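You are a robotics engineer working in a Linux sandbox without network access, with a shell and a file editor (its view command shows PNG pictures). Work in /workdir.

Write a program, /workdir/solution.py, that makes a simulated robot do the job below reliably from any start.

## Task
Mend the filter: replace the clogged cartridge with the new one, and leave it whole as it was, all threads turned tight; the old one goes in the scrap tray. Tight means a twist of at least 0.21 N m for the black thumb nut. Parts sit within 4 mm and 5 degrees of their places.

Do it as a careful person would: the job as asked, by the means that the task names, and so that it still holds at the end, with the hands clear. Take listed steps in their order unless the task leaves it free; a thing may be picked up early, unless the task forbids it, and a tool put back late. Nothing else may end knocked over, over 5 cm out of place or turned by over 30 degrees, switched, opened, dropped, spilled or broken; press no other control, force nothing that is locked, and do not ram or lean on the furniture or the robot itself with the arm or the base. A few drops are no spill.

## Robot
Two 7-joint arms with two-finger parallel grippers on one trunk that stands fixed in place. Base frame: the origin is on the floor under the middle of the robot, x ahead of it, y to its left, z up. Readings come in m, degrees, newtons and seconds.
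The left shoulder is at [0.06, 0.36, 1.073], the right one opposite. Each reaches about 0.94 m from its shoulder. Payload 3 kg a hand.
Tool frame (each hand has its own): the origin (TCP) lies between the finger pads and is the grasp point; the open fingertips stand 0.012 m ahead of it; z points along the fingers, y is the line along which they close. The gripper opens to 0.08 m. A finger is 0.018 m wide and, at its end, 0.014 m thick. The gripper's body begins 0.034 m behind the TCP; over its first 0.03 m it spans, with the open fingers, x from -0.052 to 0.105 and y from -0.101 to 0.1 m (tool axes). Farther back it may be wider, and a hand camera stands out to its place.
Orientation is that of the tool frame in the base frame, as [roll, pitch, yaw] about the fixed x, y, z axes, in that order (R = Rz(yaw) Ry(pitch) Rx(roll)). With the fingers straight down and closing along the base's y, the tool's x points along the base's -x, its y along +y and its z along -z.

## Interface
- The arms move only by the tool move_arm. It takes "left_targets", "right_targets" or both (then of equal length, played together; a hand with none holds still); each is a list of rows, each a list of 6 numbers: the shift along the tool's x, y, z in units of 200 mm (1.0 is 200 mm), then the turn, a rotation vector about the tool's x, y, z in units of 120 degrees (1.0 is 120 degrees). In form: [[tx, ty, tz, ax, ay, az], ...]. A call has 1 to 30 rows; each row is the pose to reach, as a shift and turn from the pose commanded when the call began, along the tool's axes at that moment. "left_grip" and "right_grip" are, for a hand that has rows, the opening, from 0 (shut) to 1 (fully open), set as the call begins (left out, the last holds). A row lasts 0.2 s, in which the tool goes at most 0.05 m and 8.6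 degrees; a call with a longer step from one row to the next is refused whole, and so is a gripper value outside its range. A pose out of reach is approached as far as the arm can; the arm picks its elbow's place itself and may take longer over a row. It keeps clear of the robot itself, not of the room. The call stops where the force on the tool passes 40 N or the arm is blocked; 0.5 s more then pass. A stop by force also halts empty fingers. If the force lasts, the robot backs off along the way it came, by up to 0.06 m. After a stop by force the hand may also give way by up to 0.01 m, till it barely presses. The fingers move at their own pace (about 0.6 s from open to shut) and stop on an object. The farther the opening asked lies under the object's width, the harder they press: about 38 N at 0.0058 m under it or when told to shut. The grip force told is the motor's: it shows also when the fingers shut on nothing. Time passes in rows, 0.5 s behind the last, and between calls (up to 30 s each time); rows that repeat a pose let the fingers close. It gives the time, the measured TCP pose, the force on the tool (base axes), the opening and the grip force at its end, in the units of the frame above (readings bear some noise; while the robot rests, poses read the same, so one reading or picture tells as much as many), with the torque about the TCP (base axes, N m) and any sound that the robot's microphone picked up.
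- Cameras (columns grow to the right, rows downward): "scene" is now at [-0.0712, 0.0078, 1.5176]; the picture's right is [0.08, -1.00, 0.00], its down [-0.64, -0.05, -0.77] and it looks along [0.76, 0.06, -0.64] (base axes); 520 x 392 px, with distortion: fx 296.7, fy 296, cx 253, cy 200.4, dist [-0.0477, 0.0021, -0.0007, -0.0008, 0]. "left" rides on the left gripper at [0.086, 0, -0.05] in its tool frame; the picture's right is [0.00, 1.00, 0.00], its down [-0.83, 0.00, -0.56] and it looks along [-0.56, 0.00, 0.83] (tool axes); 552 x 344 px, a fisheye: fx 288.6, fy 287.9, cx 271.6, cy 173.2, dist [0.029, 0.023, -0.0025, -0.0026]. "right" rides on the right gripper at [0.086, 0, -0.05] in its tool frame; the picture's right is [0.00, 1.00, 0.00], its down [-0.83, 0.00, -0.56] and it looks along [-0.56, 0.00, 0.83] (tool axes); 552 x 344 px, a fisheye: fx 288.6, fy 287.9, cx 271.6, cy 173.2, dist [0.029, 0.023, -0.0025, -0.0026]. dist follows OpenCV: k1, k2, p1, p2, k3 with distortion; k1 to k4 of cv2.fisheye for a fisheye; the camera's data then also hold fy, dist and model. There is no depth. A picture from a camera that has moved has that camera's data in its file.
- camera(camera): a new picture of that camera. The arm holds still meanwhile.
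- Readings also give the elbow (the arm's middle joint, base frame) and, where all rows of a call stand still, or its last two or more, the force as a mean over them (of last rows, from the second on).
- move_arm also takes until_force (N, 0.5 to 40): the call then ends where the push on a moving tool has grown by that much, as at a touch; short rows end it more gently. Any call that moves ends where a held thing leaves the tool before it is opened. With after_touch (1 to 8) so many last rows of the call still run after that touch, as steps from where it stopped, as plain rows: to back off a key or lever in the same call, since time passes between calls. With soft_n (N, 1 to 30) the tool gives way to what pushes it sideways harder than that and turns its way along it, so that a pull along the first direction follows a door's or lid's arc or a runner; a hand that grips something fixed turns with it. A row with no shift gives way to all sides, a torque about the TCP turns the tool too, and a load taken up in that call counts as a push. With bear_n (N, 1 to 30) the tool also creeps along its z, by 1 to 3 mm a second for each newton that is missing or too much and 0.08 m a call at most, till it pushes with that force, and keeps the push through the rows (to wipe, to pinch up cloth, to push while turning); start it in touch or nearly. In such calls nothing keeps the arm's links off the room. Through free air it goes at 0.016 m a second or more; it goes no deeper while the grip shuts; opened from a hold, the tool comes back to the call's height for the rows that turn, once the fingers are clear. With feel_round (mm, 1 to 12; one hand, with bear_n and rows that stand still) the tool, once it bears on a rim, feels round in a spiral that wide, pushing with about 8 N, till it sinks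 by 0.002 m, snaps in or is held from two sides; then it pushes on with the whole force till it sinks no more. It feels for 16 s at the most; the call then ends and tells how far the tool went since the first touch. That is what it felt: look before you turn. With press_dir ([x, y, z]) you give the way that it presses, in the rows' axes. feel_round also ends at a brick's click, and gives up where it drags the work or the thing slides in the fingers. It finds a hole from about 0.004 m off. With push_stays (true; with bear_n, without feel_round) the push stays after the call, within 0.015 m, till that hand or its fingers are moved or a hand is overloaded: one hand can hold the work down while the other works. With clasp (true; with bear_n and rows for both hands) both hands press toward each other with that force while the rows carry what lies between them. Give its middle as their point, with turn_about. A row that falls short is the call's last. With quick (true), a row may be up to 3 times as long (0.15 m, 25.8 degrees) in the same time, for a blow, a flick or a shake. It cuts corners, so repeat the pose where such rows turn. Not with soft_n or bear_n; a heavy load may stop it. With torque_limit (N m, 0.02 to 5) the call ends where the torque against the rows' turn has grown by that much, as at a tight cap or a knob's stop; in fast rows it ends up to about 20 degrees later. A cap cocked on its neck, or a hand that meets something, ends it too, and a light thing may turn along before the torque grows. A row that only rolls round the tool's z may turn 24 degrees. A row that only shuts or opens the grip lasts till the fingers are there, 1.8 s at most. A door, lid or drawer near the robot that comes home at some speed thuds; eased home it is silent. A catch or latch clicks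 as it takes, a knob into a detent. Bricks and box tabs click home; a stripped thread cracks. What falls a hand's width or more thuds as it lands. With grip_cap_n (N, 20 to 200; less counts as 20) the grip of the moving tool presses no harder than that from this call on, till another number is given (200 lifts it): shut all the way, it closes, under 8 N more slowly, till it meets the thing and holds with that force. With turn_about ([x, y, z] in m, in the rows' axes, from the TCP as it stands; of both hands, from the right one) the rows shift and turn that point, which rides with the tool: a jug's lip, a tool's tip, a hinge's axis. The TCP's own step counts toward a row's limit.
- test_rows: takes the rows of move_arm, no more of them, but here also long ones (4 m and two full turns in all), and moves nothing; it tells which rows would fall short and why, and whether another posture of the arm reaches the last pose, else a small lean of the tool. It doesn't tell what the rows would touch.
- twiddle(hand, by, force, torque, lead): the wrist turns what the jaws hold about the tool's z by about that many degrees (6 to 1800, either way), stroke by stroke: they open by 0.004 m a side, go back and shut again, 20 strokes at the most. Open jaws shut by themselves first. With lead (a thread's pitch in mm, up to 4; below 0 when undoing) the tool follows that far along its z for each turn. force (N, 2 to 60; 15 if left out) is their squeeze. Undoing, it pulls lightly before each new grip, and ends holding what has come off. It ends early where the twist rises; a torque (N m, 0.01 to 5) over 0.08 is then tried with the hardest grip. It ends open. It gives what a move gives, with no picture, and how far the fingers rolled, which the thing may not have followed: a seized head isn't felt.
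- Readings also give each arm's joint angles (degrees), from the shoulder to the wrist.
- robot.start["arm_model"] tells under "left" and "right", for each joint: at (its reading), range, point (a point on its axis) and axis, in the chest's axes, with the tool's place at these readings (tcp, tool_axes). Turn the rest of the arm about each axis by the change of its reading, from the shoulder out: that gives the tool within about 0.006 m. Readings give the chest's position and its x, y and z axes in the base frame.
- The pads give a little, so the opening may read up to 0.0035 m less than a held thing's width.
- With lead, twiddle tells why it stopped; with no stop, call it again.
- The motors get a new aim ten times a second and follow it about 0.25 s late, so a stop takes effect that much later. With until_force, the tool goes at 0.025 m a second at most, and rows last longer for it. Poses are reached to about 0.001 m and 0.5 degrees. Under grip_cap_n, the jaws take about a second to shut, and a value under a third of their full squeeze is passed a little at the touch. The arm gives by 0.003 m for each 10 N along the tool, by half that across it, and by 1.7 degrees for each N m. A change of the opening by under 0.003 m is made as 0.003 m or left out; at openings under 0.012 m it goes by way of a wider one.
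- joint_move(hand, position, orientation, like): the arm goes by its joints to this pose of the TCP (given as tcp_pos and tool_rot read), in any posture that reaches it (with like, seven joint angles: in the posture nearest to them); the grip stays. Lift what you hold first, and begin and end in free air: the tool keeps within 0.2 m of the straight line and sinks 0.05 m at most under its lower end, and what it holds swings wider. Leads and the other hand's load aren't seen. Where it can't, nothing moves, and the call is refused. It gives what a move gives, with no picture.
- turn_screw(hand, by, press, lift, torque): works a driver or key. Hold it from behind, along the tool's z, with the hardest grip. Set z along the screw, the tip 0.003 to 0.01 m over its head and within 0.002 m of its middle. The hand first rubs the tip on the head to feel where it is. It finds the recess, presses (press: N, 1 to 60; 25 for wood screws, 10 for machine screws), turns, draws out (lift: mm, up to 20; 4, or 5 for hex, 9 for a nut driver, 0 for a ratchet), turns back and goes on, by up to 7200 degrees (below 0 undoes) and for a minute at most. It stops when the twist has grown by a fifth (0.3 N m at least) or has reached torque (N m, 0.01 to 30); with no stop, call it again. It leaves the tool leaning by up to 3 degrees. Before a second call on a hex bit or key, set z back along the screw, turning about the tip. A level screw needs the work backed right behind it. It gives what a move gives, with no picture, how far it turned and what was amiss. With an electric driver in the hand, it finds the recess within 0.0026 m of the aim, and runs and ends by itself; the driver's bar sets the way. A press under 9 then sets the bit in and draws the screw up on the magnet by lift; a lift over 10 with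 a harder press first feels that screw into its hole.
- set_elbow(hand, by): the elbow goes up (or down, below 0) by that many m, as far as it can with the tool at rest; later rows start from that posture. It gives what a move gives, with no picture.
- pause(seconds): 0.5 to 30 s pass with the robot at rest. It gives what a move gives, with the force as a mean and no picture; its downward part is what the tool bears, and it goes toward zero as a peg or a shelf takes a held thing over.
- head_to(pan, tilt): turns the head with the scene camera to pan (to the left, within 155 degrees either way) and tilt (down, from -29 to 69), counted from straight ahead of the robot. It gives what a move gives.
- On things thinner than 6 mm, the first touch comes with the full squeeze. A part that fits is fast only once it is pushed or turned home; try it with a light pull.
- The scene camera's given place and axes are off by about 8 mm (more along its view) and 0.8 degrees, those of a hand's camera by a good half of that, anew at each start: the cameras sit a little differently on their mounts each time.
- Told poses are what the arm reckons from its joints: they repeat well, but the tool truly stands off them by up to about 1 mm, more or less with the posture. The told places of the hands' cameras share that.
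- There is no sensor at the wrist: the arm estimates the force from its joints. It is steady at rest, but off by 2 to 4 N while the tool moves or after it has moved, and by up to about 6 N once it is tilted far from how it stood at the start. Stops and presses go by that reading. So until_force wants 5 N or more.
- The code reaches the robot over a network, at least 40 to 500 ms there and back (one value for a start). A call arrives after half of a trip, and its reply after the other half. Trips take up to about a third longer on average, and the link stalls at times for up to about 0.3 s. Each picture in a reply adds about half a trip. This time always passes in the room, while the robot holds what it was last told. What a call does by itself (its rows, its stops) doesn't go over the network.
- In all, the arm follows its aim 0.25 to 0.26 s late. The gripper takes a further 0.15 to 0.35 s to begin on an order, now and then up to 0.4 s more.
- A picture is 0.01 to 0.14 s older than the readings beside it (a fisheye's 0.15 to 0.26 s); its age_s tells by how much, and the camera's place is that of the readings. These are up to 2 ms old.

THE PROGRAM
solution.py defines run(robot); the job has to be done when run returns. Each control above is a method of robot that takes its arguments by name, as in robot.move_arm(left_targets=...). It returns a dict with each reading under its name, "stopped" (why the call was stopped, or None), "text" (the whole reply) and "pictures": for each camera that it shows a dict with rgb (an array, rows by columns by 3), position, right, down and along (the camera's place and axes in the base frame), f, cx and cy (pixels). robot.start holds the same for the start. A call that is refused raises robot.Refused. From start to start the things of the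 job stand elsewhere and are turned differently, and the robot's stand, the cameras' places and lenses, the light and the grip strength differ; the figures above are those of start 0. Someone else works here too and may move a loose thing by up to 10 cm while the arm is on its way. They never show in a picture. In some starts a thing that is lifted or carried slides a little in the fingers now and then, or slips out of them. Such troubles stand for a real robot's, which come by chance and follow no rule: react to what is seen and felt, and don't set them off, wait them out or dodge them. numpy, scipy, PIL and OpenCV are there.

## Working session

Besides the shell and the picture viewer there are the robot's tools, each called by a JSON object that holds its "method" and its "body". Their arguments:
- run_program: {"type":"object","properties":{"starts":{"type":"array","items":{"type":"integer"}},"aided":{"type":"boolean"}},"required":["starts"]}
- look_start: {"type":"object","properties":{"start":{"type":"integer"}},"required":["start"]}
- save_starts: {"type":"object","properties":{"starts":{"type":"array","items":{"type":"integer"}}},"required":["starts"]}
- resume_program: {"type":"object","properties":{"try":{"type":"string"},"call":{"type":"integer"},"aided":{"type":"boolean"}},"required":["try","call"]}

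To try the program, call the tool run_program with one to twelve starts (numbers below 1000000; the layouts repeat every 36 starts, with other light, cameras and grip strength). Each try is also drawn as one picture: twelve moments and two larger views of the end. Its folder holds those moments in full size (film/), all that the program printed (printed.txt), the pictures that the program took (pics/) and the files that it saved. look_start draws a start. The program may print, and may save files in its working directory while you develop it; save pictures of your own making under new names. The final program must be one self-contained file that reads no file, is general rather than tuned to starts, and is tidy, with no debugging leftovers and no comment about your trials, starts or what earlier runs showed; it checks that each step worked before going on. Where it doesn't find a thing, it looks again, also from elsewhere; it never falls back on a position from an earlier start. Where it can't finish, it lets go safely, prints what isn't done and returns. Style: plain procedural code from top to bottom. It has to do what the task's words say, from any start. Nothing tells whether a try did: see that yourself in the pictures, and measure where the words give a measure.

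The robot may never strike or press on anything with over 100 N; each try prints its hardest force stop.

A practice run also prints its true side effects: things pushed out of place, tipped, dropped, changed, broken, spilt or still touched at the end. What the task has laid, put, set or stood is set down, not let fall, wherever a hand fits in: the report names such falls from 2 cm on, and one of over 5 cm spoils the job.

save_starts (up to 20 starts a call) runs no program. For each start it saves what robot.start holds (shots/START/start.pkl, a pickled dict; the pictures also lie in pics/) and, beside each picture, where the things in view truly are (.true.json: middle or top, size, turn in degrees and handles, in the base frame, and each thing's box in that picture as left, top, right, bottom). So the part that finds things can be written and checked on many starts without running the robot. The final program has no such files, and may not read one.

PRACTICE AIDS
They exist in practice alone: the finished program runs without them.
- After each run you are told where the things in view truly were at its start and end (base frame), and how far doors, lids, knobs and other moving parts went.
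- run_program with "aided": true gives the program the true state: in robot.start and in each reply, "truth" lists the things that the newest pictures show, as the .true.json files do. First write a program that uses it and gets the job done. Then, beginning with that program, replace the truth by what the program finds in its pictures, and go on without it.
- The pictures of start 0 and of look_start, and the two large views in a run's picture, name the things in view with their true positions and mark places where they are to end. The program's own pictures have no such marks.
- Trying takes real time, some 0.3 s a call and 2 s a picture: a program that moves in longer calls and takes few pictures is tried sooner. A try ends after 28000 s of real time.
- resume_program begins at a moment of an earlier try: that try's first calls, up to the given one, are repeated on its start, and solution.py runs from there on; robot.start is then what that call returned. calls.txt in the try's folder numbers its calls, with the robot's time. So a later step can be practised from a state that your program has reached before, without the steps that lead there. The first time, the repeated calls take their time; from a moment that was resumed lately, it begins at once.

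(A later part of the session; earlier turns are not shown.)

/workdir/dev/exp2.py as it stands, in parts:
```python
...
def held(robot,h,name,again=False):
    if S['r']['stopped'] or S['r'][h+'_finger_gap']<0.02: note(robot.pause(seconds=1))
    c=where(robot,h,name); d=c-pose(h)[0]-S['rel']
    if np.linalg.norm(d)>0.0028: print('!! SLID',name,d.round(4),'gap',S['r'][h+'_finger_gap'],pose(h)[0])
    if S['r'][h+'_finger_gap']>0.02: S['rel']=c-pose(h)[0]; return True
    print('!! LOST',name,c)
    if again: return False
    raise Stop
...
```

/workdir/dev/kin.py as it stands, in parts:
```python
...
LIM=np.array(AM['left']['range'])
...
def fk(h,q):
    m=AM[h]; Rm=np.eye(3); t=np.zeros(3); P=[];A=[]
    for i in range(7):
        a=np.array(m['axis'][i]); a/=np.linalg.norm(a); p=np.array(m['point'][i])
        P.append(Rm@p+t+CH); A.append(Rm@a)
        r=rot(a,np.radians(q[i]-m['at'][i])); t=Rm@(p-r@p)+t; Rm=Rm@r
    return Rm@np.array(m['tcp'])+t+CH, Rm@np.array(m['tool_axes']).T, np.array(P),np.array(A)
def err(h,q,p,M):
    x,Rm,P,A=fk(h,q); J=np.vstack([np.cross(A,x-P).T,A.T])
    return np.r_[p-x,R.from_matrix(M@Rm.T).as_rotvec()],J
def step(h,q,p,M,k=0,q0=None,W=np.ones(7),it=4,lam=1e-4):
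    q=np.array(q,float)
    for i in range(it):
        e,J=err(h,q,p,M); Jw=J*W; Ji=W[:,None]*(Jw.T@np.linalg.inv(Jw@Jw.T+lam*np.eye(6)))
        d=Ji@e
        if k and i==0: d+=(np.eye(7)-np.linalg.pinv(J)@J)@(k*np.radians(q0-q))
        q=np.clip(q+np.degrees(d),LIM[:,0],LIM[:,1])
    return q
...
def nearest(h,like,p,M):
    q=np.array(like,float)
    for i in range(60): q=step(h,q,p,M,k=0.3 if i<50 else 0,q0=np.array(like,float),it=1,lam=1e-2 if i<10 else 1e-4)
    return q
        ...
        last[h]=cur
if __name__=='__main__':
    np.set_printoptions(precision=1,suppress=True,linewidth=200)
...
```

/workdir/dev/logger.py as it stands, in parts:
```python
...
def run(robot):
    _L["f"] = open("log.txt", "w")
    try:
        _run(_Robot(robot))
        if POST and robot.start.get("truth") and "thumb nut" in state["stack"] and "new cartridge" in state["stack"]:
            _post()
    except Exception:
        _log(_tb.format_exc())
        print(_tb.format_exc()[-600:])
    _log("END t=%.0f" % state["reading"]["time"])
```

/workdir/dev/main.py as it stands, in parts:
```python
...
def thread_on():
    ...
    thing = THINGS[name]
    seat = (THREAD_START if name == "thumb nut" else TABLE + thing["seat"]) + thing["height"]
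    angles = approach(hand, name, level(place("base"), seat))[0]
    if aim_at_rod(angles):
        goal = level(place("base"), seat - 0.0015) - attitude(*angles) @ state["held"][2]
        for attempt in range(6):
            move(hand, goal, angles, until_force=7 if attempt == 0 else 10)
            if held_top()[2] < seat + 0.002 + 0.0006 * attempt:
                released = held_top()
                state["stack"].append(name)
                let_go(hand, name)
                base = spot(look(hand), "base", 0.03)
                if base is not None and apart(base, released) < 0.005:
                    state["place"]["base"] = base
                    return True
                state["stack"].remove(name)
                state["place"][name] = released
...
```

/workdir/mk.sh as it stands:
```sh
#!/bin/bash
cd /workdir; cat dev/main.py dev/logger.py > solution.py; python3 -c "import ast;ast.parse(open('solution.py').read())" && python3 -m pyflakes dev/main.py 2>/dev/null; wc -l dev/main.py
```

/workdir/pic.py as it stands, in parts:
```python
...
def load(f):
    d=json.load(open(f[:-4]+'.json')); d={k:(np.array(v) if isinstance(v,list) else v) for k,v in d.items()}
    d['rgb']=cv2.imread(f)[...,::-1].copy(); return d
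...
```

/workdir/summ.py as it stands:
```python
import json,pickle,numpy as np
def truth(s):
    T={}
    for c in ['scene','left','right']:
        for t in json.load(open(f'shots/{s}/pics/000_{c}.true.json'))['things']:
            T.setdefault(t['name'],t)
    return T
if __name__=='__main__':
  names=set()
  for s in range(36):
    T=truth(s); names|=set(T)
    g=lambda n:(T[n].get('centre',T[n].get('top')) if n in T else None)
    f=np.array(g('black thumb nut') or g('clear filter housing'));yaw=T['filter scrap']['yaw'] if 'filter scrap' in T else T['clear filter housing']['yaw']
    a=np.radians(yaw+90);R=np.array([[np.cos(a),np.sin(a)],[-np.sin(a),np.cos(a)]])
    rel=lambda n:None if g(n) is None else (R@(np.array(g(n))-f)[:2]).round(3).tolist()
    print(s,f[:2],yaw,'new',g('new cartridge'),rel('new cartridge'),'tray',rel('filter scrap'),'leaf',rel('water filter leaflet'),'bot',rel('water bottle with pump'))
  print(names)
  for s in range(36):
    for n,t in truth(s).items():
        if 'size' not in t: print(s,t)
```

View /workdir/m1.png

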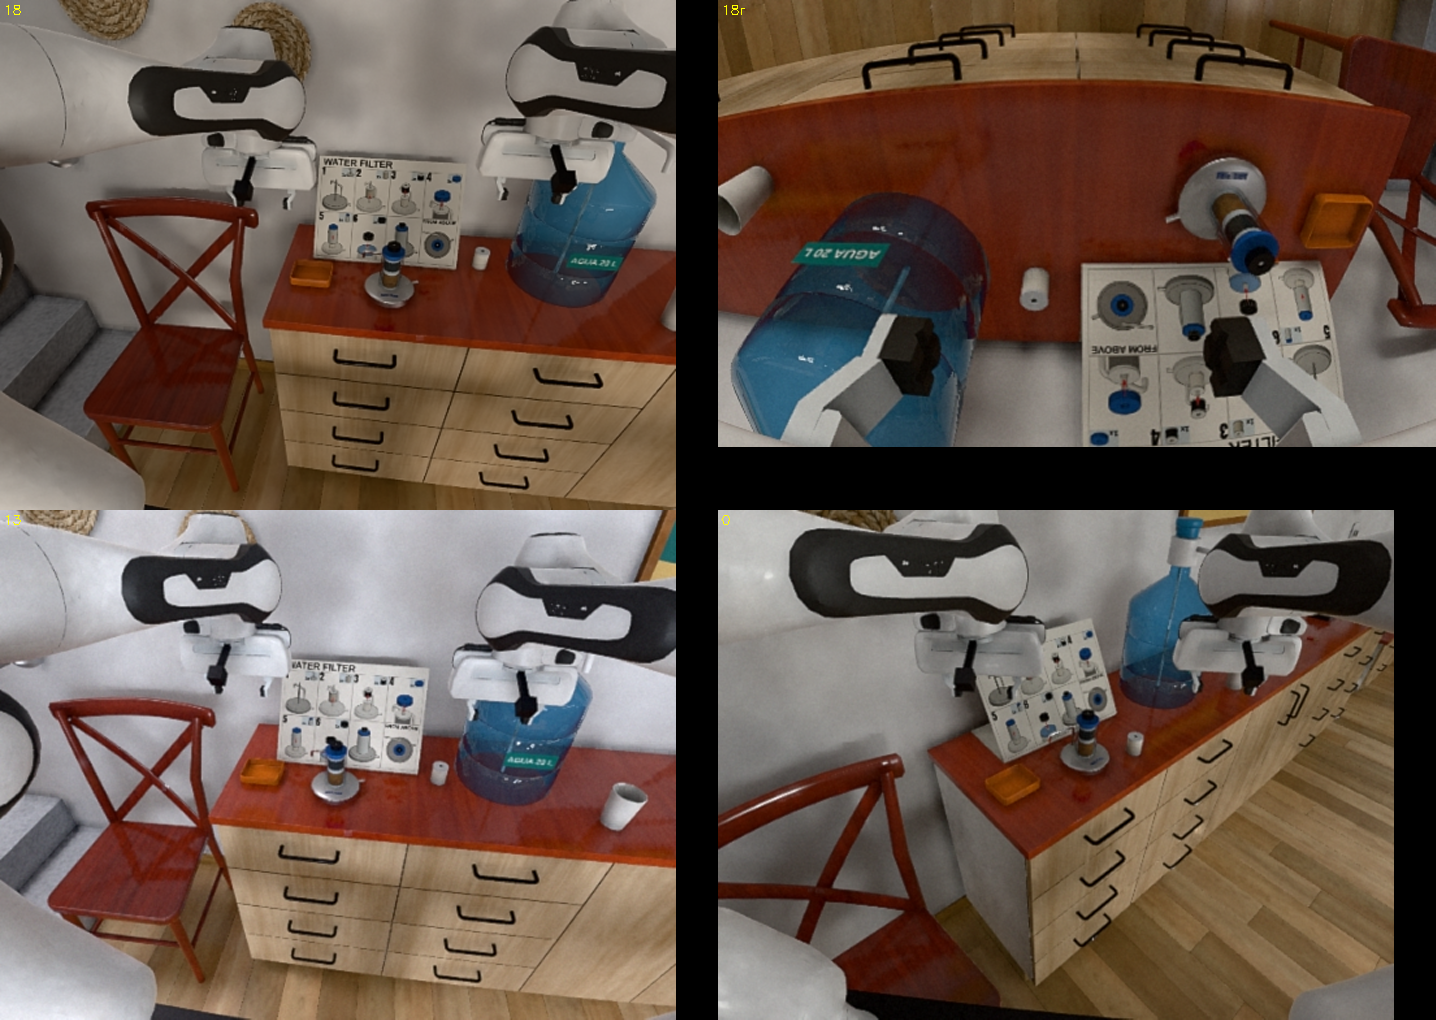

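```bash
cd /workdir; python3 -c "
import pickle,numpy as np
np.set_printoptions(precision=3,suppress=True,linewidth=200)
st=pickle.load(open('shots/0/start.pkl','rb'))
print([k for k in st])
for h in ('left','right'):
    m=st['arm_model'][h]
    for k in m: print(h,k,np.array(m[k]).tolist())
print({k:(v if k!='rgb' else v.shape) for k,v in st['pictures']['left'].items()})
from summ import truth
for s in (2,12,25): print(truth(s)['water filter leaflet'])
names={}
for s in range(36):
    for n,t in truth(s).items(): names.setdefault(n,(s,t))
for n,(s,t) in names.items(): print(s,{k:v for k,v in t.items() if k!='box'})
"; grep -h "twiddle" runs/010_start24/log.txt | cut -c1-420
```

```text
['stopped', 'text', 'time', 'left_tcp_pos', 'left_tool_rot', 'left_contact_force', 'left_ft_torque', 'left_finger_gap', 'left_gripper_force', 'left_joint angles', 'left_elbow', 'right_tcp_pos', 'right_tool_rot', 'right_contact_force', 'right_ft_torque', 'right_finger_gap', 'right_gripper_force', 'right_joint angles', 'right_elbow', 'chest position', 'chest axes', 'head pan, tilt', 'pictures', 'arm_model']
left at [13.82, -15.18, 9.41, 116.84, 2.54, 78.21, 22.34]
left range [[-164.0, 164.0], [-99.0, 99.0], [-164.0, 164.0], [6.0, 174.0], [-164.0, 164.0], [-33.0, 179.0], [-209.0, 119.0]]
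left point [[0.06, 0.36, 0.0], [0.06, 0.36, 0.0], [-0.0203, 0.3798, 0.305], [0.0527, 0.3479, 0.3263], [0.4145, 0.1949, 0.3281], [0.4145, 0.1949, 0.3281], [0.4957, 0.1614, 0.221]]
left axis [[0.0, 0.0, -1.0], [0.239, 0.971, 0.0], [0.2542, -0.0626, -0.9651], [0.389, 0.9203, 0.0428], [-0.9049, 0.3729, 0.2054], [0.3809, 0.9246, -0.0006], [0.0013, 0.0001, 1.0]]
left slides [False, False, False, False, False, False, False]
left tcp [0.4956, 0.1614, 0.121]
left tool_axes [[-1.0, 0.0009, 0.0013], [0.0009, 1.0, -0.0001], [-0.0013, -0.0001, -1.0]]
right at [4.91, -5.77, 5.7, 109.43, 0.53, 76.36, 10.45]
right range [[-164.0, 164.0], [-99.0, 99.0], [-164.0, 164.0], [6.0, 174.0], [-164.0, 164.0], [-33.0, 179.0], [-209.0, 119.0]]
right point [[0.06, -0.36, 0.0], [0.06, -0.36, 0.0], [0.0284, -0.3627, 0.3144], [0.109, -0.3476, 0.3226], [0.495, -0.2756, 0.312], [0.495, -0.2756, 0.312], [0.5815, -0.2597, 0.2049]]
right axis [[0.0, 0.0, 1.0], [-0.0856, 0.9963, 0.0], [-0.1001, -0.0086, 0.9949], [-0.1836, 0.983, -0.01], [0.9555, 0.1761, -0.2366], [-0.1814, 0.9834, -0.0009], [-0.0005, -0.001, -1.0]]
right slides [False, False, False, False, False, False, False]
right tcp [0.5814, -0.2598, 0.1049]
right tool_axes [[-1.0, -0.0001, 0.0005], [-0.0001, 1.0, -0.001], [-0.0005, -0.001, -1.0]]
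{'position': array([0.41 , 0.162, 1.245]), 'right': array([ 0.002,  1.   , -0.001]), 'down': array([ 0.828, -0.001,  0.56 ]), 'along': array([ 0.56 , -0.002, -0.828]), 'f': 288.6, 'cx': 271.6, 'cy': 173.2, 'fy': 287.9, 'dist': array([ 0.029,  0.023, -0.003, -0.003]), 'model': 'fisheye', 'age_s': 0.237, 'rgb': (344, 552, 3)}
{'name': 'water filter leaflet', 'centre': [0.957, -0.084, 0.983], 'size': [0.42, 0.193, 0.265], 'yaw': -90.0, 'tilt': 0, 'foot_top_z': [0.85, 1.115], 'box': [218, 122, 318, 194]}
{'name': 'water filter leaflet', 'centre': [0.913, -0.079, 0.983], 'size': [0.42, 0.193, 0.265], 'yaw': -90.0, 'tilt': 0, 'foot_top_z': [0.85, 1.115], 'box': [220, 122, 328, 200]}
{'name': 'water filter leaflet', 'centre': [0.922, 0.057, 0.983], 'size': [0.42, 0.193, 0.265], 'yaw': -91.0, 'tilt': 0, 'foot_top_z': [0.85, 1.115], 'box': [221, 120, 332, 207]}
0 {'name': 'new cartridge', 'centre': [0.807, -0.16, 0.876], 'size': [0.042, 0.04, 0.052], 'yaw': -47.0, 'tilt': 0, 'foot_top_z': [0.85, 0.902]}
0 {'name': 'black carbon block', 'centre': [0.754, -0.024, 0.946], 'size': [0.042, 0.04, 0.04], 'yaw': -45.0, 'tilt': 0, 'foot_top_z': [0.926, 0.966]}
0 {'name': 'blue sealing disc', 'centre': [0.754, -0.024, 0.972], 'size': [0.042, 0.04, 0.012], 'yaw': -45.0, 'tilt': 0, 'foot_top_z': [0.966, 0.978]}
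0 {'name': 'clear filter housing', 'centre': [0.754, -0.024, 0.929], 'size': [0.058, 0.057, 0.11], 'yaw': -45.0, 'tilt': 0, 'foot_top_z': [0.874, 0.984]}
0 {'name': 'black thumb nut', 'centre': [0.754, -0.024, 0.993], 'size': [0.032, 0.032, 0.018], 'yaw': -45.0, 'tilt': 0, 'foot_top_z': [0.984, 1.002]}
0 {'name': 'clogged cartridge', 'centre': [0.754, -0.024, 0.9], 'size': [0.042, 0.04, 0.052], 'yaw': -45.0, 'tilt': 0, 'foot_top_z': [0.874, 0.926]}
0 {'name': 'filter scrap', 'top': [0.627, 0.153, 0.854], 'size': [0.104, 0.084], 'yaw': -45.0}
0 {'name': 'scrap tray', 'centre': [0.627, 0.153, 0.863], 'size': [0.11, 0.09, 0.026], 'yaw': -45.0, 'tilt': 0, 'foot_top_z': [0.85, 0.876]}
0 {'name': 'water filter base', 'centre': [0.754, -0.024, 0.925], 'size': [0.162, 0.132, 0.149], 'yaw': -45.0, 'tilt': 0, 'foot_top_z': [0.85, 0.999]}
1 {'name': 'water bottle with pump', 'centre': [0.798, -0.52, 1.09], 'size': [0.27, 0.347, 0.48], 'yaw': -90.0, 'tilt': 0, 'foot_top_z': [0.85, 1.33]}
2 {'name': 'water filter leaflet', 'centre': [0.957, -0.084, 0.983], 'size': [0.42, 0.193, 0.265], 'yaw': -90.0, 'tilt': 0, 'foot_top_z': [0.85, 1.115]}
14 {'name': 'water bottle pump', 'centre': [0.886, -0.42, 1.365], 'handles': [[0.886, -0.42, 1.375]], 'moves': 'slides', 'axis': [0.0, 0.0, -1.0], 'now': -0.0, 'shut_open': [0.0, 0.022]}
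 #52 twiddle L by=-900 force=25 torque=0.700 lead=-1.250 t=170 [0.7663 0.1008 1.0018] h260.0 l-0.3 gap48.3 F [-1, 0, -2] J [26, 43, -9, 66, 6, 72, 97]  fingers rolled: -890.0
 #53 twiddle L by=-900 force=25 torque=0.700 lead=-1.250 t=234 [0.7661 0.0996 1.0046] h260.6 l0.2 gap48.3 F [-2, 0, 0] J [26, 43, -10, 65, 7, 72, 98]  fingers rolled: -720.0
 #54 twiddle L by=-900 force=25 torque=0.700 lead=-1.250 t=297 [0.7656 0.0999 1.0121] h261.1 l0.3 gap31.4 F [0, 0, 0] J [27, 42, -10, 66, 7, 72, 98] STOP:it has come off its thread and is still held fingers rolled: -720.0
 #277 twiddle L by=720 force=20 torque=0.320 lead=1.250 t=703 [0.7663 0.1005 1.0042] h89.3 l0.4 gap48.2 F [-2, 0, 0] J [10, 44, 16, 65, -12, 73, -66]  fingers rolled: 720.0
 #278 twiddle L by=720 force=20 torque=0.320 lead=1.250 t=756 [0.7662 0.1003 1.0014] h89.5 l0.9 gap48.6 F [-1, 1, -1] J [12, 43, 14, 65, -11, 73, -65]  fingers rolled: 720.0
 #279 twiddle L by=720 force=20 torque=0.320 lead=1.250 t=810 [0.7661 0.1007 0.9984] h88.4 l1.3 gap47.7 F [-1, 1, 0] J [12, 43, 14, 66, -11, 72, -66]  fingers rolled: 720.0
 #280 twiddle L by=720 force=20 torque=0.320 lead=1.250 t=824 [0.7663 0.1009 0.9983] h57.4 l1.2 gap47.7 F [0, -1, 0] J [9, 44, 18, 66, -14, 72, -96] STOP:the twist at the wrist rose to the torque asked for fingers rolled: 21.0
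 #281 twiddle L by=60 force=20 torque=0.320 lead=1.250 t=837 [0.7663 0.1007 0.9984] h52.5 l1.1 gap47.7 F [-1, 0, 0] J [8, 44, 19, 66, -15, 72, -100] STOP:the twist at the wrist rose to the torque asked for fingers rolled: 1.0
```

```bash
cd /workdir; for r in 010_start24 010_start35 009_start1; do grep -h -A40 "> reach_nut" runs/$r/log.txt | grep -E "= fit (housing|base)" | head -4; done; grep -h "= fit" runs/010_start24/log.txt | cut -c1-100 | tail -32; grep -h POST runs/010_start24/log.txt runs/010_start35/log.txt
```

```text
  = fit housing [0.7664 0.1016 0.9840] r29.09 err(0.4 1.6)
  = fit base [0.7669 0.1005 0.8675] r65.30 err(0.9 0.5)
  = fit housing [0.7667 0.1011 0.9840] r29.03 err(0.7 1.1)
  = fit base [0.7668 0.1004 0.8675] r65.31 err(0.8 0.4)
  = fit housing [0.7157 0.1010 0.9840] r28.97 err(-0.3 1.0)
  = fit base [0.7154 0.1002 0.8675] r65.18 err(-0.6 0.2)
  = fit housing [0.7148 0.1009 0.9840] r29.02 err(-0.2 0.9)
  = fit base [0.7152 0.1001 0.8675] r65.28 err(-0.8 0.1)
  = fit base [0.7661 0.1013 0.8675] r64.06 err(0.1 1.3)
  = fit housing [0.7673 0.1016 0.9840] r27.76 err(1.3 1.6)
  = fit base [0.7668 0.1016 0.8675] r64.33 err(0.8 1.6)
  = fit housing [0.7684 0.1010 0.9840] r27.94 err(2.4 1.0)
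  = fit base [0.7672 0.1018 0.8675] r63.97 err(1.2 1.8)
  = fit housing [0.7681 0.1005 0.9840] r27.75 err(2.1 0.5)
  = fit housing [0.7664 0.1016 0.9840] r29.09 err(0.4 1.6)
  = fit base [0.7669 0.1005 0.8675] r65.30 err(0.9 0.5)
  = fit housing [0.7669 0.1000 0.9840] r28.95 err(0.9 -0.0)
  = fit sealing disc [0.7670 0.1007 0.9780] r20.77 err(1.0 0.7)
  = fit base [0.7671 0.1007 0.8675] r65.43 err(1.1 0.7)
  = fit carbon block [0.7669 0.1006 0.9660] r20.80 err(0.9 0.6)
  = fit base [0.7670 0.1006 0.8675] r65.34 err(1.0 0.6)
  = fit clogged cartridge [0.7670 0.1005 0.9260] r20.81 err(1.0 0.5)
  = fit base [0.7671 0.1005 0.8675] r65.23 err(1.1 0.5)
  = fit new cartridge [0.8047 -0.0605 0.9020] r21.05 err(0.7 -0.5)
   = fit new cartridge [0.7277 0.0797 1.0631] r20.98 err(0.7 -0.3)
   = fit base [0.7674 0.1001 0.8675] r65.44 err(1.4 0.1)
  = fit carbon block [0.6772 0.2523 0.8900] r20.93 err(1.2 0.3)
   = fit carbon block [0.7229 0.1073 1.0521] r20.90 err(0.9 0.3)
   = fit base [0.7673 0.1006 0.8675] r65.30 err(1.3 0.6)
  = fit sealing disc [0.6917 0.1903 0.8620] r20.92 err(0.7 0.3)
   = fit sealing disc [0.7254 0.1164 1.0230] r20.73 err(1.4 0.4)
   = fit base [0.7671 0.1003 0.8675] r65.31 err(1.1 0.3)
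  = fit housing [0.7271 -0.2386 0.9600] r28.88 err(1.1 -0.6)
   = fit housing [0.6865 0.0476 1.1213] r28.93 err(0.5 0.6)
   = fit base [0.7682 0.1005 0.8675] r65.15 err(2.2 0.5)
  = fit thumb nut [0.6933 -0.0200 0.8680] r15.93 err(1.3 1.0)
   = fit thumb nut [0.7258 0.1143 1.0290] r15.90 err(0.8 0.3)
   = fit base [0.7672 0.1004 0.8675] r65.32 err(1.2 0.4)
  = fit housing [0.7667 0.1011 0.9840] r29.03 err(0.7 1.1)
  = fit base [0.7668 0.1004 0.8675] r65.31 err(0.8 0.4)
POST 1 0 [0.25, -0.22, 0.11] h51.8 [('black thumb nut', -112.0), ('water filter base', -90.0)]
POST 1 1 [-0.34, -0.29, 0.31] h50.9 [('black thumb nut', -112.0), ('water filter base', -90.0)]
POST 1 2 [-0.49, -0.47, 0.25] h49.7 [('black thumb nut', -113.0), ('water filter base', -90.0)]
POST 1 3 [-0.25, -0.31, 0.29] h49.0 [('black thumb nut', -114.0), ('water filter base', -91.0)]
POST 1 4 [-0.41, -0.49, 0.23] h47.8 [('black thumb nut', -115.0), ('water filter base', -91.0)]
POST 1 5 [-0.18, -0.13, 0.27] h46.9 [('black thumb nut', -116.0), ('water filter base', -91.0)]
POST 1 6 [0.28, -0.12, 0.1] h45.8 [('black thumb nut', -117.0), ('water filter base', -91.0)]
POST 1 0 [0.33, 0.5, 0.31] h49.4 [('black thumb nut', -54.0), ('water filter base', -90.0)]
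POST 1 1 [0.32, 0.19, 0.14] h48.5 [('black thumb nut', -55.0), ('water filter base', -90.0)]
POST 1 2 [-0.47, -0.15, 0.23] h47.3 [('black thumb nut', -56.0), ('water filter base', -90.0)]
POST 1 3 [0.25, 0.5, 0.31] h46.4 [('black thumb nut', -56.0), ('water filter base', -90.0)]
POST 1 4 [0.13, 0.22, 0.15] h45.5 [('black thumb nut', -57.0), ('water filter base', -90.0)]
POST 1 5 [0.45, 0.55, 0.37] h44.6 [('black thumb nut', -58.0), ('water filter base', -91.0)]
POST 1 6 [0.43, 0.36, 0.28] h43.3 [('black thumb nut', -59.0), ('water filter base', -91.0)]
```

```bash
cd /workdir; cat > dev/fake.py <<'EOF'
"""Offline stand-in for the robot: min-norm IK, ray-cast pictures, clearance metrics."""
import sys; sys.path.insert(0,'dev'); sys.path.insert(0,'.')
import pickle, numpy as np, cv2, os, traceback, time
from scipy.spatial.transform import Rotation as R
import kin
from summ import truth
Z=np.array([0,0,1.])
def dirn(a): return np.array([np.cos(np.radians(a)),np.sin(np.radians(a)),0])
class Refused(Exception): pass
P_={ # radius,height,seat,top colour,side colour,band
 'clogged cartridge':(.0205,.052,.024,(215,215,210),(130,95,45),.004),'new cartridge':(.0205,.052,.024,(220,220,215),(200,200,195),.052),
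 'carbon block':(.0205,.04,.076,(215,215,210),(25,25,25),.004),'sealing disc':(.0205,.012,.116,(30,80,180),(25,65,150),.012),
 'housing':(.0285,.11,.024,(25,70,170),(120,125,135),.004),'thumb nut':(.016,.018,.134,(28,28,28),(20,20,20),.018)}
RAYS={}
def rays(p):
    key=(p['model'],p['f'])
    if key not in RAYS:
        h,w=p['rgb'].shape[:2]; u,v=np.meshgrid((np.arange(w)-p['cx'])/p['f'],(np.arange(h)-p['cy'])/p['fy']); k=p['dist']
        rd=np.hypot(u,v)+1e-9; t=rd.copy()
        for i in range(12): t=rd/(1+k[0]*t**2+k[1]*t**4+k[2]*t**6+k[3]*t**8) if i else t*.9
        RAYS[key]=np.stack([u/rd*np.sin(t),v/rd*np.sin(t),np.cos(t)],-1).reshape(-1,3).astype(np.float32)
    return RAYS[key]
def box(x0,x1,y0,y1,z0,z1,n=(3,9,3)): return np.mgrid[x0:x1:n[0]*1j,y0:y1:n[1]*1j,z0:z1:n[2]*1j].reshape(3,-1).T
HANDP=np.vstack([box(-.03,.03,-.1,.1,-.1,-.037),box(-.052,-.032,-.03,.03,-.091,-.046,(2,3,2)),box(.032,.108,-.02,.02,-.089,-.055,(5,3,2))])
class Fake:
    Refused=Refused
    def __init__(s,layout,seed=0,trouble=0):
        s.rng=np.random.default_rng(seed*100+layout); s.trouble=trouble; s.layout=layout
        st=pickle.load(open(f'shots/{layout}/start.pkl','rb')); T=truth(layout); s.st=st
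        s.F=np.array(T['clear filter housing']['centre'])*[1,1,0]; a=T['filter scrap']['yaw']+90; s.X,s.Y=dirn(a),dirn(a+90)
        s.base=s.F.copy(); s.tray=np.array(T['filter scrap']['top'])*[1,1,0]
        s.stack=['clogged cartridge','carbon block','sealing disc','housing','thumb nut']
        s.top={n:s.F+Z*(.85+P_[n][2]+P_[n][1]) for n in s.stack}; s.top['new cartridge']=np.array(T['new cartridge']['centre'])+.026*Z
        s.leaf=(s.rng.uniform(.095,.125),s.rng.uniform(-.04,.02)) if layout not in (18,13) else (.115,.012)
        s.q={h:np.array(st[h+'_joint angles']) for h in ('left','right')}; s.gap={h:.08 for h in s.q}; s.cmd={h:kin.fk(h,s.q[h])[:2] for h in s.q}
        s.held=None; s.t=0; s.n=0; s.low={}; s.notes=[]; s.screwed=True; s.tight=False; s.slip=None; s.events=0
        s.mount={h:(s.rng.normal(0,.0025,3),s.rng.normal(0,.004,3)) for h in s.q}
        s.start=dict(s.read(None),arm_model=st['arm_model'],pictures={'scene':st['pictures']['scene'],**{h:s.picture(h) for h in s.q}})
    def rel(s,p): return np.stack([(p-s.F)@s.X,(p-s.F)@s.Y,p[...,2]],-1)
    def read(s,stopped):
        r={'stopped':stopped,'text':'','time':s.t,'chest position':s.st['chest position']}
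        for h in s.q:
            x,M,P,A=kin.fk(h,s.q[h]); r.update({h+'_tcp_pos':x.round(4).tolist(),h+'_tool_rot':R.from_matrix(M).as_euler('xyz',degrees=True).round(1).tolist(),
               h+'_contact_force':[0,0,0],h+'_ft_torque':[0,0,0],h+'_finger_gap':s.gap[h],h+'_joint angles':s.q[h].round(1).tolist(),h+'_elbow':P[3].tolist()})
        return r
    # ---- pictures
    def picture(s,h):
        x,M,_,_=kin.fk(h,s.q[h]); p=dict(s.st['pictures'][h]); ax=M@np.array([[0,1,0],[-.829,0,-.559],[-.559,0,.829]]).T; pos=x+M@[.086,0,-.05]
        p.update(position=pos,right=ax[:,0],down=ax[:,1],along=ax[:,2])
        eye=(pos+ax@s.mount[h][0]).astype(np.float32); D=rays(p)@(ax@R.from_rotvec(s.mount[h][1]).as_matrix()).T.astype(np.float32)
        depth=np.full(len(D),9,np.float32); col=np.tile(np.float32([150,120,75]),(len(D),1))
        def put(i,t,c):
            k=(t>0)&(t<depth[i]); depth[i[k]]=t[k]; col[i[k]]=c
        allI=np.arange(len(D))
        def plane(p0,n,inside,c):
            with np.errstate(all='ignore'):
                t=((p0-eye)@n/(D@n.astype(np.float32))).astype(np.float32); k=inside(s.rel(eye+D*t[:,None])); put(allI[k],t[k],c)
        def cyl(top,r,hh,ct,cs,band=0,bore=0):
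            c=top-hh/2*Z-eye; d=np.linalg.norm(c); rr=np.hypot(r,hh/2)
            i=allI[D@(c/d).astype(np.float32)>np.sqrt(1-(rr/d)**2)] if d>rr else allI
            d=D[i]; o=eye-top
            with np.errstate(all='ignore'):
                t=-o[2]/d[:,2]; q=np.hypot(o[0]+t*d[:,0],o[1]+t*d[:,1]); k=(q<r)&(q>=bore); put(i[k],t[k],ct); k=q<bore; put(i[k],t[k],(50,50,50))
                a=d[:,0]**2+d[:,1]**2; b=o[0]*d[:,0]+o[1]*d[:,1]; t=(-b-np.sqrt(b*b-a*(o[0]**2+o[1]**2-r*r)))/a; z=o[2]+t*d[:,2]
                k=(z<0)&(z>=-band); put(i[k],t[k],np.array(ct)*.9); k=(z<-band)&(z>-hh); put(i[k],t[k],cs)
        plane(s.F+.85*Z,Z,lambda r:(r[:,0]>-.155)&(r[:,0]<.3)&(r[:,1]<.305),(135,48,33))
        plane(s.F+.31*s.X,s.X,lambda r:r[:,2]>0,(170,168,165))
        n=s.X*.94-Z*.342; plane(s.F+s.leaf[0]*s.X+.85*Z,n,lambda r:(r[:,2]>.85)&(r[:,2]<1.115)&(abs(r[:,1]-s.leaf[1])<.21),(190,186,175))
        tr=s.rel(s.tray)
        for z in (.854,.865,.876): plane(s.F+z*Z,Z,lambda r:(abs(r[:,0]-tr[0])<.045)&(abs(r[:,1]-tr[1])<.055)&((z<.86)|(abs(r[:,0]-tr[0])>.04)|(abs(r[:,1]-tr[1])>.05)),(190,100,20))
        cyl(s.F+.12*s.X-.47*s.Y+1.17*Z,.135,.32,(50,120,160),(45,75,110)); cyl(s.base+.8675*Z,.0654,.0175,(185,185,188),(140,60,45)); cyl(s.base+.999*Z,.003,.13,(150,150,150),(120,120,120))
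        for nme,t in s.top.items():
            r,hh,_,ct,cs,band=P_[nme]; cyl(t,r,hh,ct,cs,band,.004)
        for sg in (-1,1):
            for z in (.004,-.01,-.024): cyl(x+M@[0,sg*(s.gap[h]/2+.009-min(z,0)*.4),z]+.008*Z,.009,.016,(35,35,35),(30,30,30))
        im=cv2.GaussianBlur(col.reshape(*p['rgb'].shape),(0,0),.9)+s.rng.normal(0,2,p['rgb'].shape).astype(np.float32)
        p['rgb']=im.clip(0,255).astype(np.uint8); s.lastpic=p['rgb']; return p
    def camera(s,camera): s.n+=1; s.t+=.5; return dict(s.read(None),pictures={camera:s.picture(camera)})
    # ---- clearances
    def body(s,h):
        x,M,P,A=kin.fk(h,s.q[h]); up=A[5]*(1 if h=='right' else -1); fa=A[4]*np.sign(A[4]@(P[4]-P[3])); z=M[:,2]
        sp=[(P[0]+(P[3]-P[0])*t,.065) for t in (.5,.75,1)]+[(P[3]+A[3]*t,.06) for t in (-.06,.06)]+[(P[4]-fa*t,.06) for t in (.2,.25,.3)]
        sp+=[(P[4]-fa*t+up*.075,.045) for t in (0,.05,.1,.15)]+[(P[4]+up*t,.055) for t in (-.01,.03,.07)]+[(x-z*t,.047) for t in (.13,.17,.21,.245)]
        fg=np.array([[a,sg*(s.gap[h]/2+y),zz] for sg in (-1,1) for a in (-.009,.009) for y,zz in ((0.001,.012),(.014,.012),(.02,-.012),(.03,-.034))])
        pts=x+np.vstack([HANDP,fg])@M.T
        return np.vstack([[p for p,r in sp],pts]),np.r_[[r for p,r in sp],np.zeros(len(pts))],len(sp),x
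    def mark(s,key,v):
        if v<s.low.get(key,(9,))[0]: s.low[key]=(v,s.n)
    def check(s,h):
        p,rad,na,x=s.body(h); hn=s.held[1] if s.held and s.held[0]==h else None
        if hn:
            ring=s.top[hn]+P_[hn][0]*np.array([dirn(a) for a in range(0,360,45)]); p=np.vstack([p,ring,ring-P_[hn][1]*Z]); rad=np.r_[rad,np.zeros(16)]
        r=s.rel(p); nb=len(p)-(16 if hn else 0)
        def boxd(lo,hi,q=r):
            d=np.maximum(np.array(lo)-q,q-np.array(hi)); return np.linalg.norm(np.maximum(d,0),axis=1)+np.minimum(d.max(1),0)
        def cyld(c,rr,z0,z1):
            d=np.stack([np.linalg.norm((p-c)[:,:2],axis=1)-rr,np.maximum(z0-p[:,2],p[:,2]-z1)],1); return np.linalg.norm(np.maximum(d,0),axis=1)+np.minimum(d.max(1),0)
        B=s.F+.12*s.X-.47*s.Y; lq=np.stack([(r[:,0]-s.leaf[0])*.94-(r[:,2]-.85)*.342,r[:,1]-s.leaf[1],(r[:,0]-s.leaf[0])*.342+(r[:,2]-.85)*.94],1)
        D={'bottle':np.minimum.reduce([cyld(B,.135,.85,1.18),cyld(B,.085,.85,1.23),cyld(B,.04,.85,1.39),boxd((-.092,-.485,1.27),(.1,-.455,1.335))]),
           'leaf':boxd((0,-.21,0),(.004,.21,.282),lq),'wall':.31-r[:,0],'chair':boxd((.12,.33,0),(.26,.8,.95)),'table':boxd((-.155,-2,0),(.3,.305,.85))[:nb],
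           'base':np.minimum(cyld(s.base,.0654,.85,.868),boxd((.044,-.01,.85),(.07,.085,.932),s.rel(p-s.base+s.F)))[:nb],'rod':cyld(s.base,.003,.85,.999)[:nb]}
        if hn!='clogged cartridge': tr=s.rel(s.tray); D['tray']=boxd((tr[0]-.045,tr[1]-.055,.85),(tr[0]+.045,tr[1]+.055,.876))
        for n,t in s.top.items():
            near=np.linalg.norm((t-x)[:2])<.012
            if n!=hn and not near: D['part']=np.minimum(D.get('part',9),cyld(t,P_[n][0],t[2]-P_[n][1],t[2]))
        for k,d in D.items():
            d=d-rad[:len(d)]; s.mark(k,d[na:].min()); s.mark(k+'A',d[:na].min())
        o='left' if h=='right' else 'right'; po,ro,_,_=s.body(o); s.mark('arms',(np.linalg.norm(p[:,None]-po[None],axis=2)-rad[:,None]-ro[None]).min())
        s.mark('trunk',(np.linalg.norm(np.maximum(abs(p[3:,:2])-[.12,.25],0),axis=1)-rad[3:]).min())
        m=np.minimum(s.q[h]-kin.LIM[:,0],kin.LIM[:,1]-s.q[h]); s.mark('lim%d'%(m.argmin()+1),m.min()/1000); s.mark('J6',s.q[h][5]/1000)
    def support(s,n,top):
        d=np.linalg.norm((top-s.base)[:2])
        if d<.003:
            if n=='thumb nut': return .992
            return .85+P_[n][2] if n=='housing' else max([.874]+[s.top[k][2] for k in s.stack if k!=n])
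        if d<P_[n][0]+.003 and top[2]-P_[n][1]>.99: return .999
        if d<.0654+P_[n][0]: return .8675
        return .854 if np.linalg.norm((top-s.tray)[:2])<.05 else .85
    def drop(s,why):
        n=s.held[1]; s.held=None; z=s.support(n,s.top[n]); fall=s.top[n][2]-P_[n][1]-z
        if fall>.006: s.notes.append(f'{why} {n} fell {fall*1000:.0f} #{s.n}')
        if z==.999: s.notes.append(f'{n} left on the rod tip')
        s.top[n][2]=z+P_[n][1]
        if np.linalg.norm((s.top[n]-s.base)[:2])<.003:
            s.top[n][:2]=s.base[:2]
            if n not in s.stack: s.stack.append(n)
    def grip(s,h,g):
        x,M,_,_=kin.fk(h,s.q[h])
        if s.held and s.held[0]==h:
            if g*.08>s.gap[h]: s.drop('released'); s.gap[h]=g*.08
            return
        for n,t in sorted(s.top.items(),key=lambda k:-P_[k[0]][0]):
            if np.linalg.norm((t-x)[:2])<.012 and t[2]-P_[n][1]-.002<x[2]<t[2]+.01 and g*.08<2*P_[n][0]:
                s.gap[h]=2*P_[n][0]-.001; off=(t-x)@M; off[1]=0 if n not in s.stack else off[1]; s.held=(h,n,off); s.z0=t[2]
                s.slip=s.rng.uniform(.005,.03) if s.rng.random()<.1*s.trouble else None
                return
        s.gap[h]=g*.08
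    def disturb(s,h):
        x=kin.fk(h,s.q[h])[0]
        for n in [k for k in s.top if k not in s.stack and k!='clogged cartridge']:
            if not s.held and .08<np.linalg.norm(s.top[n]-x)<.2 and s.events<2 and s.rng.random()<.008*s.trouble:
                for _ in range(30):
                    t=s.top[n]+s.rng.uniform(.04,.1)*dirn(s.rng.uniform(0,360)); r=s.rel(t); rr=P_[n][0]
                    if r[0]>-.155+rr+.01 and r[0]<s.leaf[0]-rr-.02 and r[1]<.28 and np.hypot(r[0]-.12,r[1]+.47)>.165+rr and np.linalg.norm((t-s.base)[:2])>.085+rr and np.linalg.norm((t-s.tray)[:2])>.08+rr \
                       and all(np.linalg.norm((t-u)[:2])>rr+P_[k][0]+.02 for k,u in s.top.items() if k!=n):
                        s.top[n]=t; s.events+=1; s.notes.append(f'moved {n} to {r[:2].round(3)} #{s.n}'); break
    def move_arm(s,left_targets=None,right_targets=None,left_grip=None,right_grip=None,until_force=None,feel_round=None,**k):
        h='left' if left_targets else 'right'; rows=np.array(left_targets or right_targets,float); g=left_grip if h=='left' else right_grip; s.n+=1
        if len(rows)>30: raise Refused('too many rows')
        full=np.vstack([np.zeros(6),rows]); Rs=R.from_rotvec(full[:,3:]*120,degrees=True)
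        if np.linalg.norm(np.diff(full[:,:3],axis=0),axis=1).max()>.25 or np.degrees((Rs[:-1].inv()*Rs[1:]).magnitude()).max()>8.6: raise Refused('step too long')
        if g is not None: s.grip(h,g)
        p0,M0=s.cmd[h]; stopped=None
        if feel_round and s.held and np.linalg.norm((s.top[s.held[1]]-s.base)[:2])<.006: rows[:,:3]=((s.base-s.top[s.held[1]])*[1,1,0])@M0/.2
        for row in rows:
            p,M=p0+M0@row[:3]*.2,M0@R.from_rotvec(row[3:]*120,degrees=True).as_matrix(); s.t+=max(.2,np.linalg.norm(p-s.cmd[h][0])/.025 if until_force else 0)
            if s.held and s.held[0]==h:
                n=s.held[1]; t=p+M@s.held[2]; pen=s.support(n,t)-(t[2]-P_[n][1])
                if pen>.0005 and p[2]<s.cmd[h][0][2]-1e-5:
                    p=p+(pen-.0005)*Z; stopped='force'
                    if not until_force and pen>.004: s.notes.append(f'rammed {n} #{s.n}')
            mid=((p+s.cmd[h][0])/2,s.cmd[h][1]@R.from_rotvec(R.from_matrix(s.cmd[h][1].T@M).as_rotvec()/2).as_matrix())
            s.q[h]=kin.step(h,kin.step(h,s.q[h],*mid,it=1),p,M,it=3); s.cmd[h]=(p,M); x,Mx,_,_=kin.fk(h,s.q[h])
            if s.held and s.held[0]==h:
                n=s.held[1]; s.top[n]=x+Mx@s.held[2]
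                if n in s.stack and s.top[n][2]-P_[n][1]>.999: s.stack.remove(n)
                if n in s.stack and np.linalg.norm((s.top[n]-s.base)[:2])>.004: s.notes.append(f'dragged the filter #{s.n}')
                if s.slip and s.top[n][2]>s.z0+s.slip: s.drop('slipped'); s.gap[h]=0.; stopped='the held thing left the tool'; s.notes.append(f'slip {n} #{s.n}')
            s.check(h); s.disturb(h)
            if stopped: break
        e=kin.err(h,s.q[h],*s.cmd[h])[0]
        if np.linalg.norm(e[:3])>.002 or np.linalg.norm(e[3:])>.02: s.notes.append(f'short {h} {np.linalg.norm(e[:3])*1000:.0f} #{s.n}'); s.cmd[h]=kin.fk(h,s.q[h])[:2]
        s.t+=.7; return s.read(stopped)
    def pause(s,seconds): s.n+=1; s.t+=seconds; return s.read(None)
    def joint_move(s,hand,position,orientation,like):
        s.n+=1; M=R.from_euler('xyz',orientation,degrees=True).as_matrix(); q0=s.q[hand]; q1=kin.nearest(hand,like,np.array(position),M)
        if np.linalg.norm(kin.err(hand,q1,np.array(position),M)[0])>.003: raise Refused('no posture')
        for t in np.linspace(0,1,2+int(abs(q1-q0).max()/4)):
            s.q[hand]=q0+t*(q1-q0)
            if s.held and s.held[0]==hand: x,Mx,_,_=kin.fk(hand,s.q[hand]); s.top[s.held[1]]=x+Mx@s.held[2]
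            s.check(hand)
        s.mark('reset',-abs(q1-q0).max()/1000 if abs(q1-q0).max()<70 or abs(q0[4])>40 and abs(q1[4])>40 else 0); s.cmd[hand]=kin.fk(hand,q1)[:2]; s.t+=3; return s.read(None)
    def twiddle(s,hand,by,force,torque,lead):
        s.n+=1; s.t+=abs(by)/13; n='thumb nut'; x,M,_,_=kin.fk(hand,s.q[hand]); stopped=None; dz=-np.clip(by,-720,720)/360*abs(lead)/1000
        if np.linalg.norm((s.top[n]-x)[:2])>.003 or abs(s.top[n][2]-x[2])>.008 or M[2,2]>-.998: s.notes.append(f'twiddle off the nut #{s.n}')
        else:
            if by<0 and s.top[n][2]+dz>1.0095: stopped='it has come off its thread and is still held'; dz=1.013-s.top[n][2]
            if by>0 and s.top[n][2]+dz<1.002: stopped='the twist at the wrist rose to the torque asked for'; dz=1.002-s.top[n][2]
            s.top[n]=s.top[n]+dz*Z; s.tight=by>0 and bool(stopped)
        for k in np.linspace(0,1,9):
            s.q[hand]=kin.step(hand,s.q[hand],x+dz*Z,M@R.from_euler('z',45*np.sin(2*np.pi*k),degrees=True).as_matrix()); s.check(hand)
        s.cmd[hand]=(x+dz*Z,M); s.gap[hand]=.048
        if by<0 and stopped: s.grip(hand,0)
        return s.read(stopped)
    def verdict(s):
        ok=s.stack==['new cartridge','carbon block','sealing disc','housing','thumb nut'] and s.tight and np.linalg.norm((s.top['clogged cartridge']-s.tray)[:2])<.03 and not s.held
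        lim={'J6':.005,'reset':-.05,'arms':.04,'trunk':.03}
        low=' '.join(f'{k}={v*1000:.0f}#{n}' for k,(v,n) in sorted(s.low.items(),key=lambda k:k[1]) if v<lim.get(k,.02 if k.endswith('A') else .003 if k in('table','rod','tray') else .009))
        return f"{'ok ' if ok else 'BAD'} t={s.t:.0f} n={s.n} {low} | {'; '.join(s.notes[:7])}"
def one(a):
    layout,seed,trouble=a; os.environ['OMP_NUM_THREADS']='1'; cv2.setNumThreads(1)
    import io,contextlib
    G={'__name__':'sol'}; d=f'runs/f{seed}_start{layout}'; os.makedirs(d,exist_ok=True)
    exec(compile(open('dev/main.py').read()+open('dev/logger.py').read().replace('"log.txt"',repr(d+'/log.txt')),'sol','exec'),G)
    f=Fake(layout,seed,trouble); out=io.StringIO(); t0=time.time()
    with contextlib.redirect_stdout(out): G['run'](f)
    cv2.imwrite(d+'/last.png',f.lastpic[...,::-1])
    return f"{layout:2d} {f.verdict()} {out.getvalue().replace('The filter is mended.','').strip()[-400:]}".replace('\n',' ')+f' ({time.time()-t0:.0f}s)'
if __name__=='__main__':
    from multiprocessing import Pool
    seed,trouble=int(sys.argv[1]),float(sys.argv[2]); L=[int(a) for a in sys.argv[3:]] or range(36)
    with Pool(2) as p:
        for r in p.imap(one,[(l,seed,trouble) for l in L]): print(r,flush=True)
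EOF
export OMP_NUM_THREADS=1 OPENBLAS_NUM_THREADS=1; time python3 dev/fake.py 0 0 24 21 0 28 19 13
```

```text
24 BAD t=35 n=23 trunk=-40#11 J6=-33#14 part=-3#20 lim6=0#14 lim4=0#20 | short right 56 #14; short right 38 #17; short right 164 #20 The filter is not mended: step too long. On the rod: clogged cartridge, carbon block, sealing disc, housing, thumb nut. (2s)
21 BAD t=586 n=158 trunk=-60#36 J6=-29#27 lim5=0#24 lim1=0#36 lim3=0#79 table=2#59 lim6=4#33 lim4=5#23 | short right 28 #36; short left 194 #79; short left 176 #82; short left 157 #83; short left 125 #84; short left 124 #85; short left 209 #87 The filter is not mended: the sealing disc could not be brought to its place. On the rod: clogged cartridge, carbon block, sealing disc. (19s)
 0 BAD t=434 n=103 trunk=-60#36 J6=-33#14 leafA=-6#23 leaf=-1#101 lim5=0#11 lim6=0#14 lim1=0#23 lim3=0#96 table=2#92 | short left 40 #14; short left 45 #20; short left 6 #23; short right 12 #27; short right 8 #33; short right 27 #36; short left 3 #80 n call   File "/workdir/dev/fake.py", line 151, in move_arm     if np.linalg.norm(np.diff(full[:,:3],axis=0),axis=1).max()>.25 or np.degrees((Rs[:-1].inv()*Rs[1:]).magnitude()).max()>8.6: raise Refused('step too long')                                                                                                                                 ^^^^^^^^^^^^^^^^^^^^^^^^^^^^^^ Refused: step too long (16s)
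28 BAD t=63 n=46 trunk=-60#23 J6=-33#14 lim5=0#11 lim6=0#20 lim1=0#23 | short right 13 #14; short right 14 #20; short right 27 #23; short right 217 #43 The filter is not mended: step too long. On the rod: clogged cartridge, carbon block, sealing disc, housing, thumb nut. (8s)
19 BAD t=387 n=75 arms=-93#38 trunk=-60#62 J6=-32#60 lim5=0#24 lim6=1#60 table=2#58 lim4=4#23 | short right 27 #72 n call   File "/workdir/dev/fake.py", line 151, in move_arm     if np.linalg.norm(np.diff(full[:,:3],axis=0),axis=1).max()>.25 or np.degrees((Rs[:-1].inv()*Rs[1:]).magnitude()).max()>8.6: raise Refused('step too long')                                                                                                                                 ^^^^^^^^^^^^^^^^^^^^^^^^^^^^^^ Refused: step too long (15s)
13 BAD t=522 n=175 trunk=-60#23 table=-44#128 J6=-33#14 part=-14#68 rod=-1#106 lim5=0#14 lim6=0#17 lim1=0#23 lim3=0#61 lim7=0#116 | short right 52 #14; short right 60 #20; short right 27 #23; short left 25 #36; short right 28 #64; short right 20 #67; short right 24 #68 n call   File "/workdir/dev/fake.py", line 151, in move_arm     if np.linalg.norm(np.diff(full[:,:3],axis=0),axis=1).max()>.25 or np.degrees((Rs[:-1].inv()*Rs[1:]).magnitude()).max()>8.6: raise Refused('step too long')                                                                                                                                 ^^^^^^^^^^^^^^^^^^^^^^^^^^^^^^ Refused: step too long (19s)
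real	0m45.545s
user	1m16.652s
sys	0m2.092s
```

```bash
cd /workdir; sed -n 276,290p runs/010_start24/calls.txt | cut -c1-150; cat > solution.py <<'EOF'
import numpy as np
def run(robot):
    f=open("log.txt","w")
    def step(tag,d,grip=None,pic=True):
        k={} if grip is None else {"left_grip":grip}
        r=robot.move_arm(left_targets=[[0,0,0,0,0,d/120]]*3,**k)
        p=robot.pause(seconds=0.6)
        T=[]
        if pic:
            t=robot.camera(camera="left")["truth"]; t=t["things"] if isinstance(t,dict) else t
            T=[(x["yaw"],x["centre"][2]) if "nut" in x["name"] else x["yaw"] for x in t if "nut" in x["name"] or "base" in x["name"]]
            if tag=="shut": print([x for x in t if "nut" in x["name"]],file=f)
        print(tag,d,r["left_ft_torque"][2],p["left_ft_torque"][2],p["left_tool_rot"][2],p["left_finger_gap"],p["left_gripper_force"],T,r["stopped"],[l for l in r["text"].split("\n") if "sound" in l.lower()],file=f,flush=True)
    for d in (-3,-3,-3,-3,-3,-3,3,3,3,3,3,3): step("open",d,pic=False)
    step("shut",0,0.0)
    for i in range(14): step("undo",-3)
    for i in range(36): step("do",3)
    for i in range(6): step("undo",-3)
    step("rel",0,0.7)
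EOF
```

```text
276 648.8 s camera
277 702.7 s twiddle
278 756.0 s twiddle
279 809.6 s twiddle
280 823.6 s twiddle
281 836.8 s twiddle
282 838.1 s move_arm
283 839.3 s move_arm
284 840.8 s move_arm
285 842.3 s move_arm
286 843.6 s move_arm
287 844.8 s move_arm
288 846.0 s pause
289 846.1 s camera
290 847.5 s move_arm
```

{"method": "resume_program", "body": {"try": "010_start24", "call": 281, "aided": true}}

```text
start 24: the program ran to its end; ended at 1028 s after 198 calls; force stops 0; side effects: none; picture: runs/011_start24/film.png
truly, at the start (base frame, m): new cartridge middle [0.804, -0.06, 0.876], turned -54.0 degrees; black carbon block middle [0.766, 0.1, 0.946], turned -90.0 degrees; blue sealing disc middle [0.766, 0.1, 0.972], turned -90.0 degrees; clear filter housing middle [0.766, 0.1, 0.929], turned -90.0 degrees; black thumb nut middle [0.766, 0.1, 0.993], turned -90.0 degrees; clogged cartridge middle [0.766, 0.1, 0.9], turned -90.0 degrees; filter scrap top [0.801, 0.315, 0.854], turned -90.0 degrees; water bottle with pump middle [0.848, -0.37, 1.09], turned -90.0 degrees; water filter base middle [0.766, 0.1, 0.925], turned -90.0 degrees
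truly, at the end (base frame, m): new cartridge middle [0.766, 0.099, 0.9], turned -49.0 degrees; black carbon block middle [0.766, 0.099, 0.946], turned -90.0 degrees; blue sealing disc middle [0.766, 0.099, 0.972], turned -92.0 degrees; clear filter housing middle [0.766, 0.099, 0.929], turned -90.0 degrees; black thumb nut middle [0.766, 0.1, 0.993], turned -125.0 degrees; clogged cartridge middle [0.8, 0.318, 0.88], turned -83.0 degrees; filter scrap top [0.801, 0.315, 0.854], turned -90.0 degrees; water filter base middle [0.766, 0.1, 0.925], turned -91.0 degrees; water filter leaflet middle [0.979, 0.054, 0.983], turned -89.0 degrees; scrap tray middle [0.801, 0.315, 0.863], turned -90.0 degrees; top beach drawer middle [0.779, 0.15, 0.704], slid to 0.0 (shut 0.0, open 0.29); water bottle with pump middle [0.848, -0.37, 1.09], turned -90.0 degrees
truly, parts that move: top beach drawer slides from 0 (shut) to 290 (open) mm: 0 at the start, 0 to 0 on the way, 0 at the end; water bottle pump slides from 0 (shut) to 22 (open) mm: -0 at the start, -0 to -0 on the way, -0 at the end; top table linen drawer slides from 0 (shut) to 290 (open) mm: 0 at the start, 0 to 0 on the way, 0 at the end; second beach drawer slides from 0 (shut) to 290 (open) mm: 0 at the start, 0 to 0 on the way, 0 at the end; second table linen drawer slides from 0 (shut) to 290 (open) mm: 0 at the start, 0 to 0 on the way, 0 at the end
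```

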